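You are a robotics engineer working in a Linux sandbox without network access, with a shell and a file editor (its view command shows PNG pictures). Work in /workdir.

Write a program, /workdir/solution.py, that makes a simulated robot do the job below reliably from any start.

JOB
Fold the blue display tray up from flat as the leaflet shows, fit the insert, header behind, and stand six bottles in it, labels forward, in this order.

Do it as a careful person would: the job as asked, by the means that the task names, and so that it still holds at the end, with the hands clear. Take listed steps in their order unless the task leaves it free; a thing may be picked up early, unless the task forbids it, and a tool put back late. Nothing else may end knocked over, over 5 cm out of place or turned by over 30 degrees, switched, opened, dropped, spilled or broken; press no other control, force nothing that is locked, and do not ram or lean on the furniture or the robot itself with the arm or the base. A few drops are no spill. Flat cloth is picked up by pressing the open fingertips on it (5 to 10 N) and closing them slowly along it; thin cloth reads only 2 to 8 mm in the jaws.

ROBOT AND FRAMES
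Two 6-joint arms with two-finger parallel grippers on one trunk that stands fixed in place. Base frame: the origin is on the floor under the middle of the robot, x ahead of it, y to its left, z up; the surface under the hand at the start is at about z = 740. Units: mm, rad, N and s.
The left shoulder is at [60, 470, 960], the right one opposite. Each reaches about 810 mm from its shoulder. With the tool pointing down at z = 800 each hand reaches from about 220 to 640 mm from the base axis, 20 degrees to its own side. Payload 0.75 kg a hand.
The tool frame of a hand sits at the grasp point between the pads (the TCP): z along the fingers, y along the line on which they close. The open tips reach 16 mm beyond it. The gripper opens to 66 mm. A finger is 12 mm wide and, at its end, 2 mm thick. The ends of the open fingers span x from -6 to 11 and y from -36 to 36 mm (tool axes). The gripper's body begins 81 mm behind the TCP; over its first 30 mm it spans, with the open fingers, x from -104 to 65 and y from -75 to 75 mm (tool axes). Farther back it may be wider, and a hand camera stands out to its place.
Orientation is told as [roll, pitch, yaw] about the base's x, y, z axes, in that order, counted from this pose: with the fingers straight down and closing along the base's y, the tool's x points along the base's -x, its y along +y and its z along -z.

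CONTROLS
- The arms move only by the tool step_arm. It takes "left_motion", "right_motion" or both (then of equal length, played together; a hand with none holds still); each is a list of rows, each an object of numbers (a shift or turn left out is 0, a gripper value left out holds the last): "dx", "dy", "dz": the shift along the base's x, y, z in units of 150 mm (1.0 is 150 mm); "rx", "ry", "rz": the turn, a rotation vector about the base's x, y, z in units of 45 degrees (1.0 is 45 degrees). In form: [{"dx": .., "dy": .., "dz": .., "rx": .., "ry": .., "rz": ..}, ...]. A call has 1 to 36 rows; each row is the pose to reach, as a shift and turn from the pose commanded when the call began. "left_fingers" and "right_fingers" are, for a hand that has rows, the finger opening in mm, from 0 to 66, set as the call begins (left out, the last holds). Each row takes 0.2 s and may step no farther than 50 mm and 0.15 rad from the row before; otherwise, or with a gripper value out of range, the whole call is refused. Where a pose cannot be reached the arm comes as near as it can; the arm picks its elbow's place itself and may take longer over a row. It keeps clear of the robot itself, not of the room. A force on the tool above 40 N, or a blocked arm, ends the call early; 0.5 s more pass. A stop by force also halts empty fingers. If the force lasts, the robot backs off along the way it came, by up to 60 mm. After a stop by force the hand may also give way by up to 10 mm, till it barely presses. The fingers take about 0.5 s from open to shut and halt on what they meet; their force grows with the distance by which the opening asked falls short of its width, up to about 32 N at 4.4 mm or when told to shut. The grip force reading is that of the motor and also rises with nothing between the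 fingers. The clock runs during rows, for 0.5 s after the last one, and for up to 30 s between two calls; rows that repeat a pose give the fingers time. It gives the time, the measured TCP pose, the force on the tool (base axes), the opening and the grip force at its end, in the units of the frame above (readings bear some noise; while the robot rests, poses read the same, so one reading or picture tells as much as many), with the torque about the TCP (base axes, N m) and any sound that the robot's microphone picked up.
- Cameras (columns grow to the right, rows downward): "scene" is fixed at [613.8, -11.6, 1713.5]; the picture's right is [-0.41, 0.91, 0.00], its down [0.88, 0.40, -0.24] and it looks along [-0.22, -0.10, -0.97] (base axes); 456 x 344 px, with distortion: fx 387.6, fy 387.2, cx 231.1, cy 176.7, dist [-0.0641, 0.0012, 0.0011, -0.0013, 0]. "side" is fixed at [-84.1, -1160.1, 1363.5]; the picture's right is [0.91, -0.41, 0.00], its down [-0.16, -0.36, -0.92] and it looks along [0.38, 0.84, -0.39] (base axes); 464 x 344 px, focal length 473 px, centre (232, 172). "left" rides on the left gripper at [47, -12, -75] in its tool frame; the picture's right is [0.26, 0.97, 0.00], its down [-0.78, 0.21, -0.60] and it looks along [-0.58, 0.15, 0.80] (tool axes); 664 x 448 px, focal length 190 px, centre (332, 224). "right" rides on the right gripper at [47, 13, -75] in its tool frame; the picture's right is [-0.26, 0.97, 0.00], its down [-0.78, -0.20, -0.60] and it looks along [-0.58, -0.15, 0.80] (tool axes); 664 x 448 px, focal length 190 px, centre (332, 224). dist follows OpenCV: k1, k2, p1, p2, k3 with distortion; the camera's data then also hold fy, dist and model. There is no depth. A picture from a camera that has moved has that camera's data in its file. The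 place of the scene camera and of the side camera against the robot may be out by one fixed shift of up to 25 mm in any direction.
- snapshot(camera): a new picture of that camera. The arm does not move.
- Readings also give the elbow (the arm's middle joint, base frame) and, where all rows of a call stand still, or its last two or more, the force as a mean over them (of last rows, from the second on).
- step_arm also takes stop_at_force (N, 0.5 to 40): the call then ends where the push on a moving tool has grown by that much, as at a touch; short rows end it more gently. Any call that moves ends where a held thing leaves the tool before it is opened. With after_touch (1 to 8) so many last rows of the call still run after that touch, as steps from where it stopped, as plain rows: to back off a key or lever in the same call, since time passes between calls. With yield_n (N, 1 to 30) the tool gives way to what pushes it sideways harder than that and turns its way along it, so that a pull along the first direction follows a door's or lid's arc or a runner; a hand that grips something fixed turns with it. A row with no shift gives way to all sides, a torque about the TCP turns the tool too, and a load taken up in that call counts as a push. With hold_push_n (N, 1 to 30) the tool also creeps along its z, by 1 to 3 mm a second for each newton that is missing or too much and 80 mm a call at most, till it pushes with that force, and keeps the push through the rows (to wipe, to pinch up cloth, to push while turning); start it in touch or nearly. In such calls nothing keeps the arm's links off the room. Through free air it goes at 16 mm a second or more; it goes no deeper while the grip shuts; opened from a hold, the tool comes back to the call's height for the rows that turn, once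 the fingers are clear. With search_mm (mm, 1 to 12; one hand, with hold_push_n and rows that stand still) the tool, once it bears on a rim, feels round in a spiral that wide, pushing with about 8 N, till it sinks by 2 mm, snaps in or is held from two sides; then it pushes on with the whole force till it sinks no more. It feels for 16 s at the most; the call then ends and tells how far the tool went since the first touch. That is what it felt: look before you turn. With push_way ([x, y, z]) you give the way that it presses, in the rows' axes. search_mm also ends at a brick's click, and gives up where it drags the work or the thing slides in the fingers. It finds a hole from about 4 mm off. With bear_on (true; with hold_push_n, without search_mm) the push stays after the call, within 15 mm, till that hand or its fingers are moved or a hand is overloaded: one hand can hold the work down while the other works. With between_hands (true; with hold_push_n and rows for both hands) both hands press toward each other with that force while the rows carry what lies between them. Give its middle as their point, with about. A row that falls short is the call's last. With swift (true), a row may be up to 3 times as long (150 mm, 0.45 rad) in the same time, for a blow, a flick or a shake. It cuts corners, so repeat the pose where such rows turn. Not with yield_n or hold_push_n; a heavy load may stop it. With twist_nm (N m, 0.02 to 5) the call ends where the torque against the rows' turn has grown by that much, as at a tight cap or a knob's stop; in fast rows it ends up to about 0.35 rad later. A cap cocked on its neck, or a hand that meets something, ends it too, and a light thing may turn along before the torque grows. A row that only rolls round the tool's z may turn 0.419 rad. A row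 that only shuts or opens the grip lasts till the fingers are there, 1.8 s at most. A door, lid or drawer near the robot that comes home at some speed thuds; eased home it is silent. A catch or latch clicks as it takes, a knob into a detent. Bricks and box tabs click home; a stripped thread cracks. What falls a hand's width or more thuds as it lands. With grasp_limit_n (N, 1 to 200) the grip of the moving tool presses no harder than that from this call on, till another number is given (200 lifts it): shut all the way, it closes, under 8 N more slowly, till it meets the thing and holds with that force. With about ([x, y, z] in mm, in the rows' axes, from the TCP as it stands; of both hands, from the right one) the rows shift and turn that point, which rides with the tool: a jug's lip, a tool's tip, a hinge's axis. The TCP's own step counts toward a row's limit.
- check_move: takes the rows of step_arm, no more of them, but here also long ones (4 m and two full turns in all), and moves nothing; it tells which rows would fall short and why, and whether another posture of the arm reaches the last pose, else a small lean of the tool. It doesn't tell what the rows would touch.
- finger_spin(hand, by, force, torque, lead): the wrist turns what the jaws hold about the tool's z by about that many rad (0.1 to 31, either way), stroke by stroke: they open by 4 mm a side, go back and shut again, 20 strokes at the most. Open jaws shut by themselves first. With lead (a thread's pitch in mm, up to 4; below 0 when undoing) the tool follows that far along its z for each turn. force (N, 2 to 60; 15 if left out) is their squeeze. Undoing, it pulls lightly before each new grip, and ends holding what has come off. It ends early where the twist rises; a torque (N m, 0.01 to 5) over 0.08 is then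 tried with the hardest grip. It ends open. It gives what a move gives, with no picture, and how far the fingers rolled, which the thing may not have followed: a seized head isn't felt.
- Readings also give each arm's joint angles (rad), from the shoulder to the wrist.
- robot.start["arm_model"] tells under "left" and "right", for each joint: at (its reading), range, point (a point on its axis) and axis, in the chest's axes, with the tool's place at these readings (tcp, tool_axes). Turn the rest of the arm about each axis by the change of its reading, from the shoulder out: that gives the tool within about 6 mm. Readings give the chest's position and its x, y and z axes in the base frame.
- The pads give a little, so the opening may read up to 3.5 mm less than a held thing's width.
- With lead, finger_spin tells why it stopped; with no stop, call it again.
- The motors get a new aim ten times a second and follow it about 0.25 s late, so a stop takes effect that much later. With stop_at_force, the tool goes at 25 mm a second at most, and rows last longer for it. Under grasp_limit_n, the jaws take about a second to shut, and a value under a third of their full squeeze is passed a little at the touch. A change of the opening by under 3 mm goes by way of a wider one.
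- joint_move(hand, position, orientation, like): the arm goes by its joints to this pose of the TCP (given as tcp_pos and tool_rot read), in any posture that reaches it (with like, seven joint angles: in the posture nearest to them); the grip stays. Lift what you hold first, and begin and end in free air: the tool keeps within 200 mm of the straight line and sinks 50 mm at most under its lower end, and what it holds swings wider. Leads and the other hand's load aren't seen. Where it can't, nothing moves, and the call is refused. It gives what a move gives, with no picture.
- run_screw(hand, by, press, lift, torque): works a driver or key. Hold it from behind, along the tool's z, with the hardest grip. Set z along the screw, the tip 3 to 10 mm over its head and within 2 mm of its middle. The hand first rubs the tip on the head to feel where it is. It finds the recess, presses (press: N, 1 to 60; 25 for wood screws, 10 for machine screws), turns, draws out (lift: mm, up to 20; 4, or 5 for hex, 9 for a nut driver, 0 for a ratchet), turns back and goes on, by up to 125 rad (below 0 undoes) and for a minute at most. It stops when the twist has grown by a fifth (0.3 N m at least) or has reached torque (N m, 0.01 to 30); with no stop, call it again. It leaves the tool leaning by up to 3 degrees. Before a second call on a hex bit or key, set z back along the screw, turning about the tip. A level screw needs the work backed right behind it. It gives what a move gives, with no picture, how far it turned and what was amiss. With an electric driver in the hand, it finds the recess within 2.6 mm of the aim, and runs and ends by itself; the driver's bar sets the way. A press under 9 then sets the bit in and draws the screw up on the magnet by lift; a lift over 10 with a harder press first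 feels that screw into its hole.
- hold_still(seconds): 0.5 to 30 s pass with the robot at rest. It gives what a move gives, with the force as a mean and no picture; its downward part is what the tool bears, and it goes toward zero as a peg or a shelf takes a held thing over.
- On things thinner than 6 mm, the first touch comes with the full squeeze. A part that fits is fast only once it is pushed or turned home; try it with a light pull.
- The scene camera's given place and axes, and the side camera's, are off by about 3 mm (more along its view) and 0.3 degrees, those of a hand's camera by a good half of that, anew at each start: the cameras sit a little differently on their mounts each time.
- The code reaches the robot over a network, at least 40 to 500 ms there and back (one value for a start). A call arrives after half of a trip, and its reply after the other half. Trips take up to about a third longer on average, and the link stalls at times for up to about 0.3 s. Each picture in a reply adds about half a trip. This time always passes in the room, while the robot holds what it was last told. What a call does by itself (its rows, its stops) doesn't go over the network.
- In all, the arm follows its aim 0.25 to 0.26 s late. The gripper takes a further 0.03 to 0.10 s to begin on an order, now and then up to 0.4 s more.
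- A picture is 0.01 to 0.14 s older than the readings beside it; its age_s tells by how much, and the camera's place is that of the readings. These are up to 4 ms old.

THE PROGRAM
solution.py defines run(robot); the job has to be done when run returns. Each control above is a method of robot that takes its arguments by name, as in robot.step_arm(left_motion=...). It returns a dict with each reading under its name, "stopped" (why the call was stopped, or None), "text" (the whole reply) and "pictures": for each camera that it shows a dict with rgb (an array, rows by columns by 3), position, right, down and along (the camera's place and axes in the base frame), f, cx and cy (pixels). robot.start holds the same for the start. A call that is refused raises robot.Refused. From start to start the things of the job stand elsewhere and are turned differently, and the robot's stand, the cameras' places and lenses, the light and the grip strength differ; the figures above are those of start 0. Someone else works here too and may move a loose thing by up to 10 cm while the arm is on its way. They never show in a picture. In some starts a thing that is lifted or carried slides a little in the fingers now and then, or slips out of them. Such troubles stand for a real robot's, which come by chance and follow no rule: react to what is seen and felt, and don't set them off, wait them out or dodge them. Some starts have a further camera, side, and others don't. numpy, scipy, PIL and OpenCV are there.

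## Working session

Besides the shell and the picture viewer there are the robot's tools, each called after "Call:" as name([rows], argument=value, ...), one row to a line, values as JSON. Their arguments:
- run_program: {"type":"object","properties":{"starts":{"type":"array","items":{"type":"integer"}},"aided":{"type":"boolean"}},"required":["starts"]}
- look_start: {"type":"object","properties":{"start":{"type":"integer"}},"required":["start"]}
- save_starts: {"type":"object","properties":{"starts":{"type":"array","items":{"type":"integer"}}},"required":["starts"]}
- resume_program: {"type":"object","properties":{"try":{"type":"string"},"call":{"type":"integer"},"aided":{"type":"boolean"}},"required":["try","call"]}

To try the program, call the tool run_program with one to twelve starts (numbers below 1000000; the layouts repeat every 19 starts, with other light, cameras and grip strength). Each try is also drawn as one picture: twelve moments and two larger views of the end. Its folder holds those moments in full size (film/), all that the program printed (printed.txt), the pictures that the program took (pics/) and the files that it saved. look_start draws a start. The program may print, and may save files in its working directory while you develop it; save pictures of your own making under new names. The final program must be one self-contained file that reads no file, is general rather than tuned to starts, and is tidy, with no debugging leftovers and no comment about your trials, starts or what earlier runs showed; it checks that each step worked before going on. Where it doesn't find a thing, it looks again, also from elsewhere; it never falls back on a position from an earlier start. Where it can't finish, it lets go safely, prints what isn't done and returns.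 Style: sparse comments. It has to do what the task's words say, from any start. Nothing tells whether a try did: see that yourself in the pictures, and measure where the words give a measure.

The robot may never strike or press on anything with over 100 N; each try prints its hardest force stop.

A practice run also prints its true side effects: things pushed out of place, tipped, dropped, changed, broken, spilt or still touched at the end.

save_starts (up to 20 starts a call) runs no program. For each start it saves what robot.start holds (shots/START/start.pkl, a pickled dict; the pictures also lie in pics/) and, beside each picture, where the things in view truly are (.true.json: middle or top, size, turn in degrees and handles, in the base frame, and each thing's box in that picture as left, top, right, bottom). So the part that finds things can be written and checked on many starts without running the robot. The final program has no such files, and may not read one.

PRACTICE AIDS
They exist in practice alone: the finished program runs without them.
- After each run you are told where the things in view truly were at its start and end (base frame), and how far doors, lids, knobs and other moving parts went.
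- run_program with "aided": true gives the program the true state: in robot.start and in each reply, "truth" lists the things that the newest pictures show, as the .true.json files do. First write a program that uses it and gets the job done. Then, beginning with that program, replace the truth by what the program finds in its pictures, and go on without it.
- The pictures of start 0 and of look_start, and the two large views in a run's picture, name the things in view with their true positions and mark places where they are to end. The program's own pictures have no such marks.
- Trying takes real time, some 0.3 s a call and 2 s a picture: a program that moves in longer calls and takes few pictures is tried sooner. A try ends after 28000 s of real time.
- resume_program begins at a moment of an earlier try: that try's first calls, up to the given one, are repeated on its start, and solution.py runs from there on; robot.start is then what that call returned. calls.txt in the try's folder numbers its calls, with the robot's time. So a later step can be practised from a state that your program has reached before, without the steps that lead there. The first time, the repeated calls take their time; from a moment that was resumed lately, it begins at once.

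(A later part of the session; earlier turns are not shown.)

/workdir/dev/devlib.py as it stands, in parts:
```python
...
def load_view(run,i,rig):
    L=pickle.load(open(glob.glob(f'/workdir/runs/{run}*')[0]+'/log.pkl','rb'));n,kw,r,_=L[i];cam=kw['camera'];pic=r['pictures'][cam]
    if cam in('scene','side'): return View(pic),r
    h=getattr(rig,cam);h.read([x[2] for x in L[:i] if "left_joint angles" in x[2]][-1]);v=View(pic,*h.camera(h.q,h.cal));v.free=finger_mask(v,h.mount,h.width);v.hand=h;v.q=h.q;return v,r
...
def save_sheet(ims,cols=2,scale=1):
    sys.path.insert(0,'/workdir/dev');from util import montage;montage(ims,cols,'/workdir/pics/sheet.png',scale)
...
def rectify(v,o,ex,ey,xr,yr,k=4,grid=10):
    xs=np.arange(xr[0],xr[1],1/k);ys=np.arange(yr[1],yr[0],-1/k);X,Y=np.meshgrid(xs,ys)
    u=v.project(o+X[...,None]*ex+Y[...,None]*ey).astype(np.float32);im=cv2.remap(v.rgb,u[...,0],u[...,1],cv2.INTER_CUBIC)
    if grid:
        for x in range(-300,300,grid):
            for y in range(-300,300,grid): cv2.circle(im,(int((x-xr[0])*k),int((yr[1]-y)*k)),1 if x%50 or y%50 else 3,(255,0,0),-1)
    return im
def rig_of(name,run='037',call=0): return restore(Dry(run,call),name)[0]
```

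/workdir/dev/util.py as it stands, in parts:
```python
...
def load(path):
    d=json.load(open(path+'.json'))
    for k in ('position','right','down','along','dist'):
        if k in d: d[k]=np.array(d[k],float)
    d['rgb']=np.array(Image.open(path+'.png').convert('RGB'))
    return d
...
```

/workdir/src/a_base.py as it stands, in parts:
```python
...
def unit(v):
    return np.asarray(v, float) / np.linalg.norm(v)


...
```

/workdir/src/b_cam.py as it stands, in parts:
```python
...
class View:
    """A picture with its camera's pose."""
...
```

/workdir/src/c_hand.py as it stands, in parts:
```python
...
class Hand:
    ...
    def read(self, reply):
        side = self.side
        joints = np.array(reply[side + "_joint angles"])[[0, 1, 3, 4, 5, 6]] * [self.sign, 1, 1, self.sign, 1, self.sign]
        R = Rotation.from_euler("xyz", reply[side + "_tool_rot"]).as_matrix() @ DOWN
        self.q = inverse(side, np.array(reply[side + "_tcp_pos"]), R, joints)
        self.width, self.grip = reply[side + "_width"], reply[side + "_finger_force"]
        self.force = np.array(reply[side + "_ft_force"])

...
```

View /workdir/pics/sheet.png

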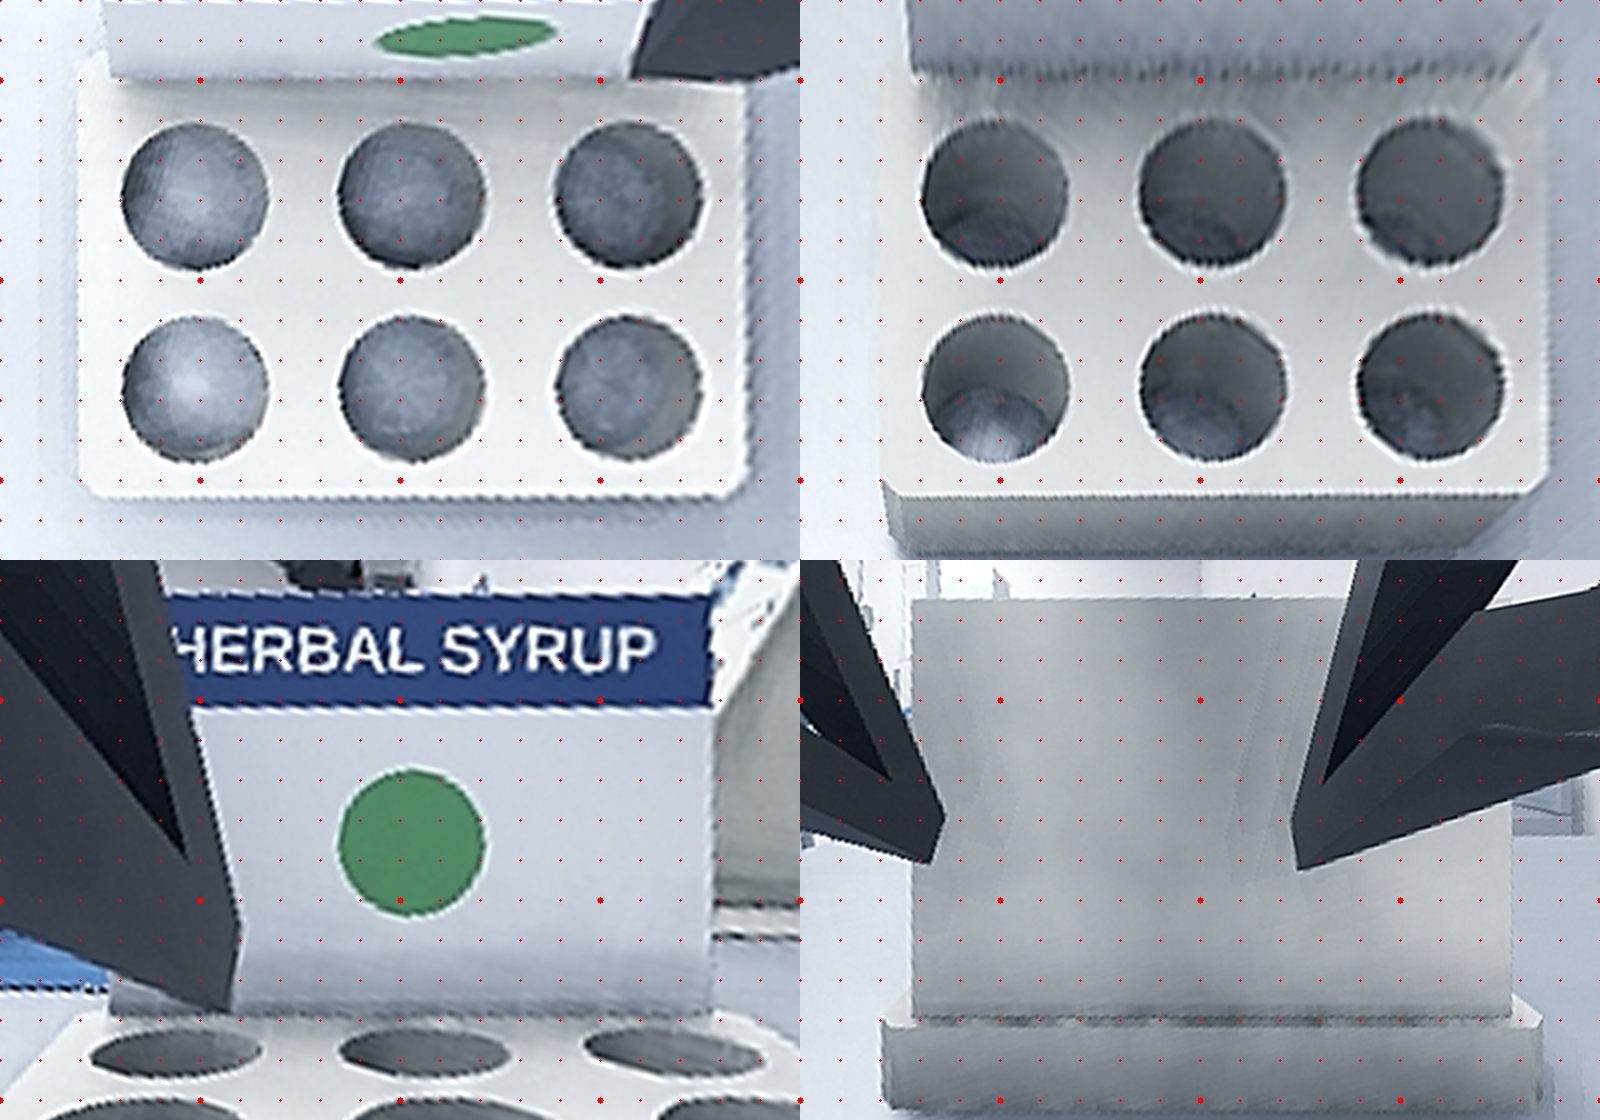

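```bash
cd /workdir; cat > dev/an18.py <<'E'
exec(open('/workdir/dev/devlib.py').read())
rig=rig_of('e');ims=[]
for i,b in ((2,(357,319)),(8,(532,288)),(8,(388,225)),(4,(357,319)),(2,(532,288))):
    v,r=load_view('043',i,rig);o=vec(*b,TABLE)+vec(1.6,4,0);d=unit((o-v.p)*[1,1,0]);print(v.p-o,np.degrees(np.arctan2(-d[1],-d[0])))
    ims.append(rectify(v,o,np.cross(d,UP),UP,(-30,30),(-25,115),6))
save_sheet(ims,5)
E
python3 dev/an18.py
```

```text
[ -5.8 121.7  81.2] 92.72823730282708
[-12.3 103.6 118.4] 96.74715636898651
[131.7 166.6 118.4] 51.6572170009863
[-58.7  76.2 224.4] 127.57663667281389
[-180.8  152.7   81.2] 139.8081188413312
```

View /workdir/pics/sheet.png

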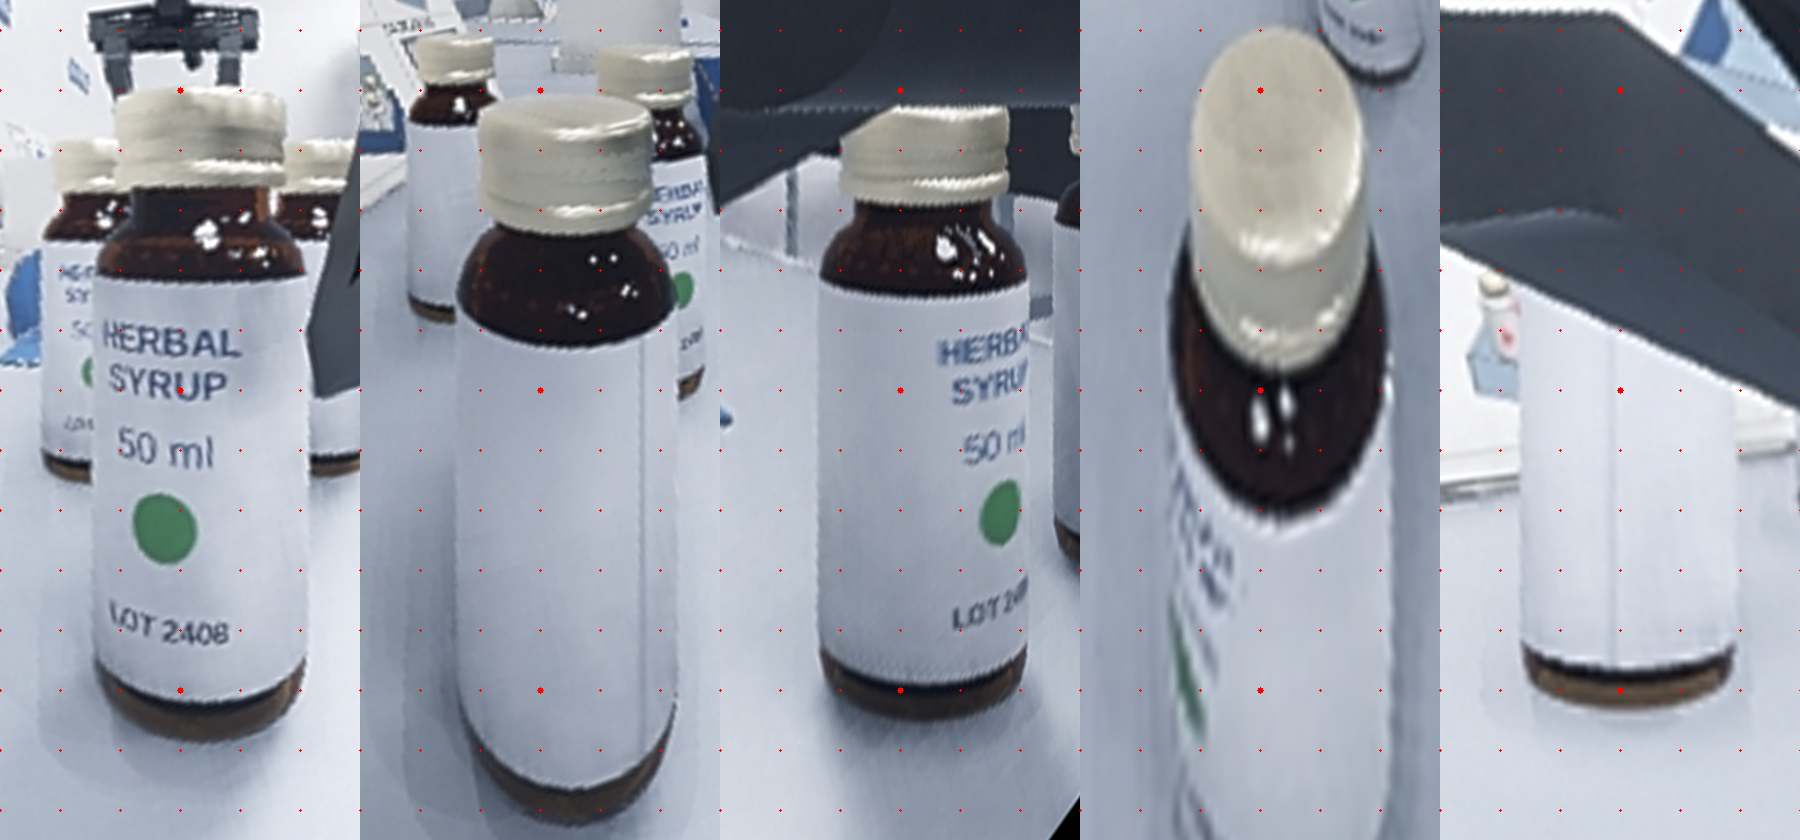

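```bash
cd /workdir; cat >> dev/devlib.py <<'E'
import json
def shot(k):
    s=pickle.load(open(f'/workdir/shots/{k}/start.pkl','rb'));T={}
    for f in glob.glob(f'/workdir/shots/{k}/pics/*.true.json'):
        for t in json.load(open(f))['things']: T[t['name'],tuple(t['centre'])]=t
    return s,list(T.values())
E
cat > dev/an18.py <<'E'
exec(open('/workdir/dev/devlib.py').read())
ims=[]
for k in range(0,19,2):
    s,T=shot(k);v=View(s['pictures']['scene']);ims.append(rectify(v,vec(0,0,TABLE+50),vec(0,-1,0),vec(1,0,0),(-600,760),(170,780),.55,0))
save_sheet(ims,3)
E
python3 dev/an18.py
```

```text
(no output)
```

View /workdir/pics/sheet.png

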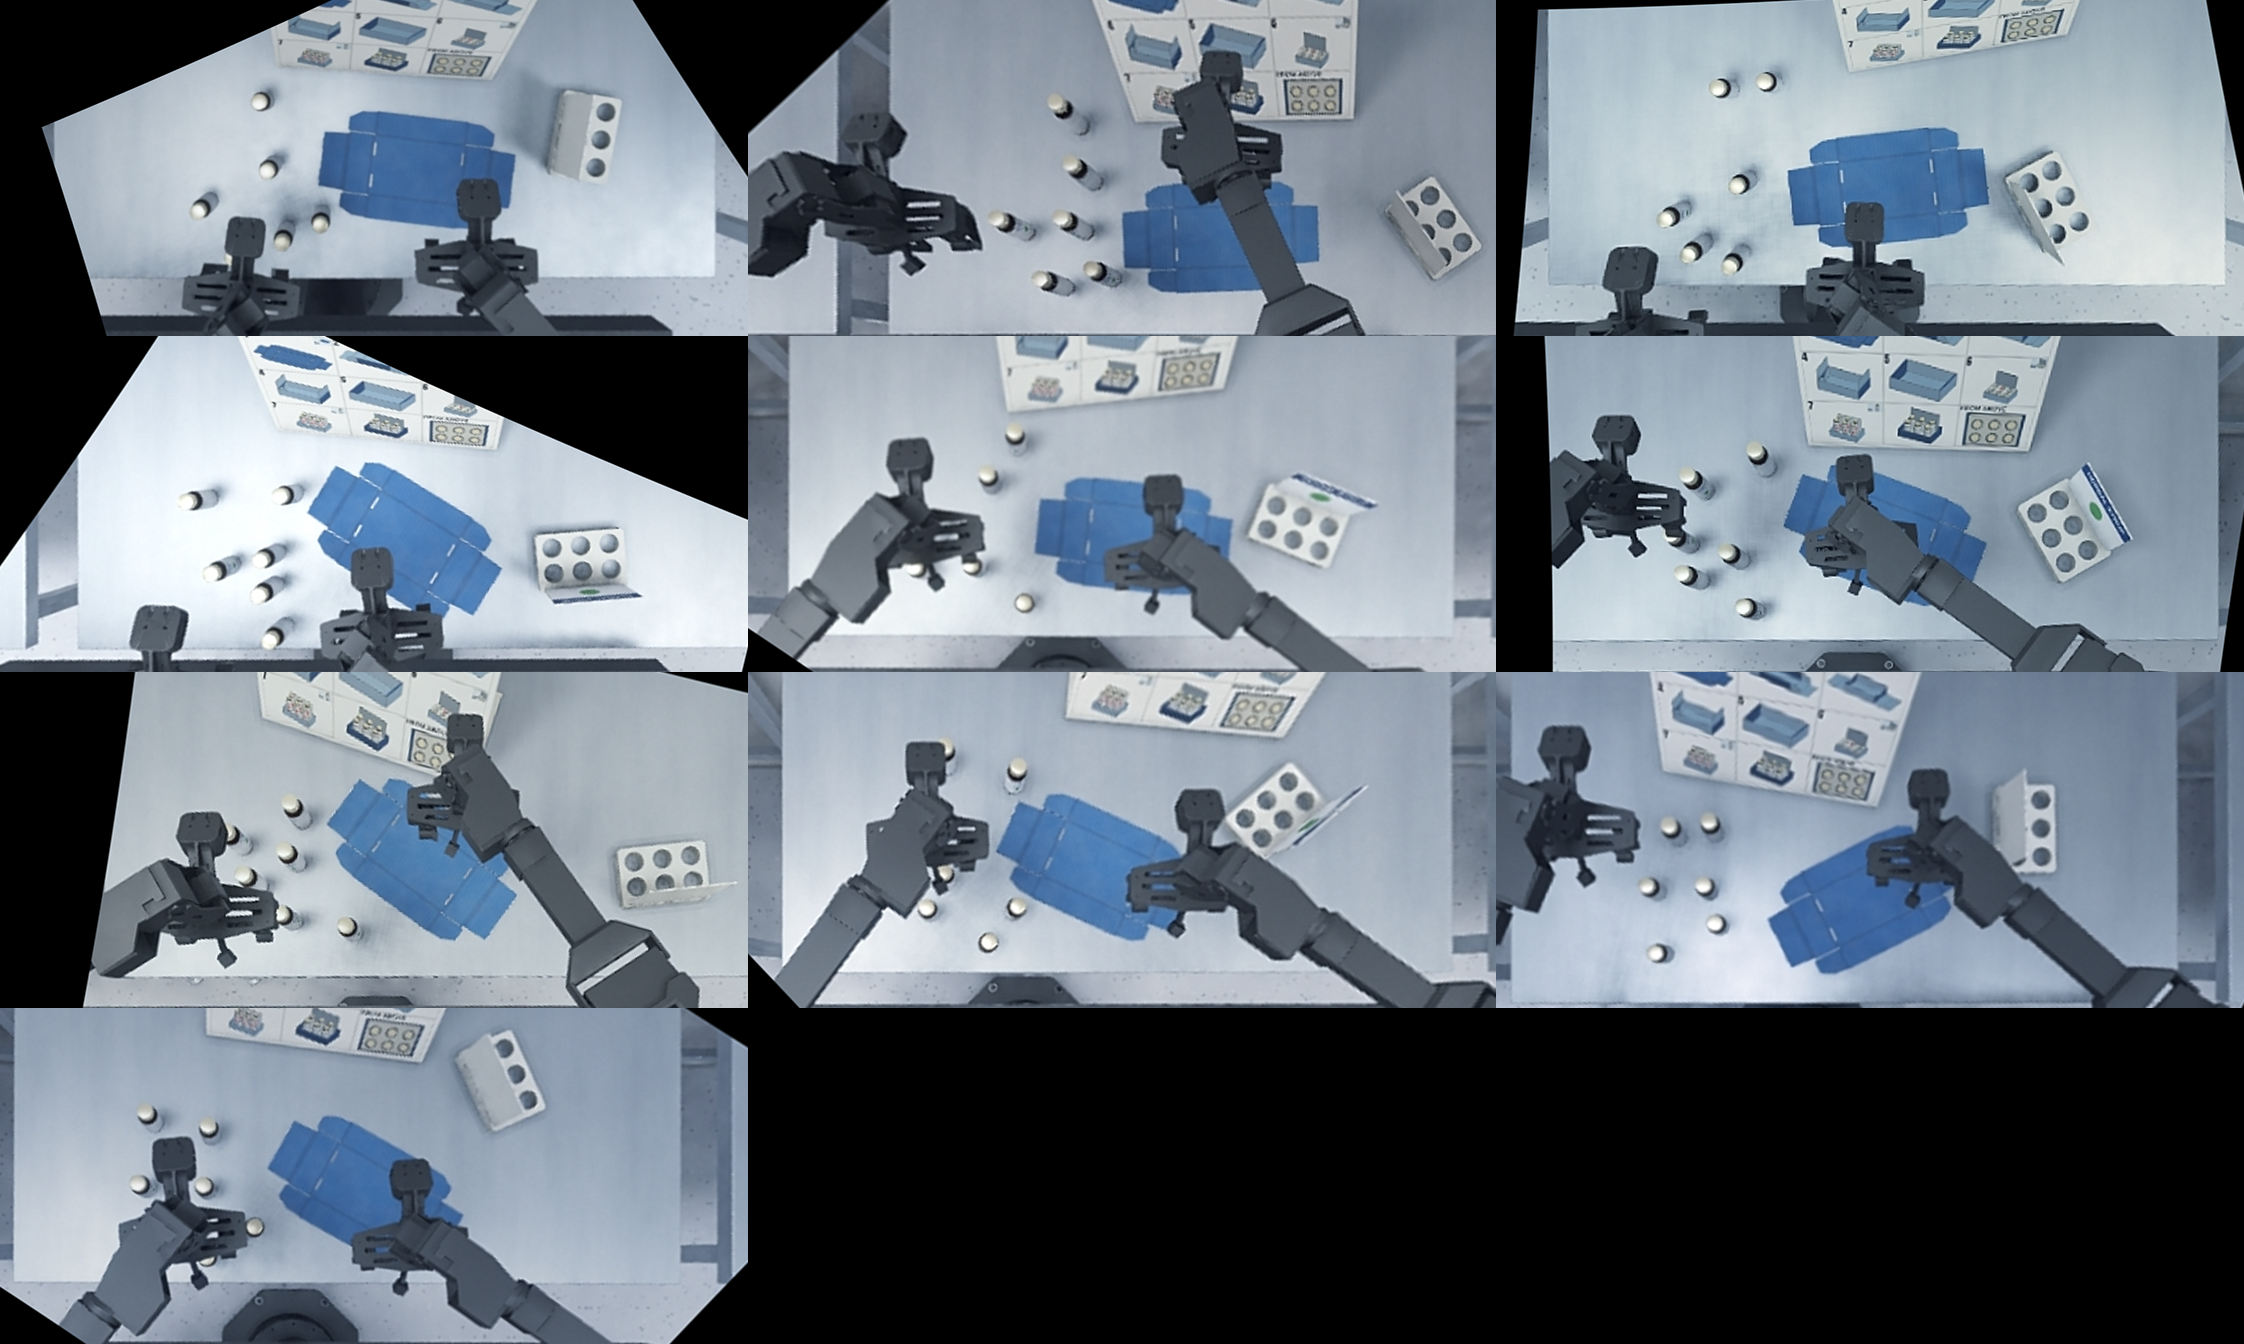

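```bash
cd /workdir; cat > dev/an18.py <<'E'
exec(open('/workdir/dev/devlib.py').read())
ims=[]
for k in range(19):
    s,T=shot(k);v=View(s['pictures']['scene']);im=rectify(v,vec(0,0,TABLE),vec(0,-1,0),vec(1,0,0),(-350,500),(500,740),.5,0)
    for x in (550,600,650): cv2.line(im,(0,int((740-x)*.5)),(500,int((740-x)*.5)),(255,0,0) if x==600 else (0,160,0))
    for y in (0,-160): cv2.line(im,(int((350-y)*.5),0),(int((350-y)*.5),200),(255,0,0))
    cv2.putText(im,str(k),(3,16),0,.6,(0,0,0),2);ims.append(im)
save_sheet(ims,4)
E
python3 dev/an18.py
```

```text
(no output)
```

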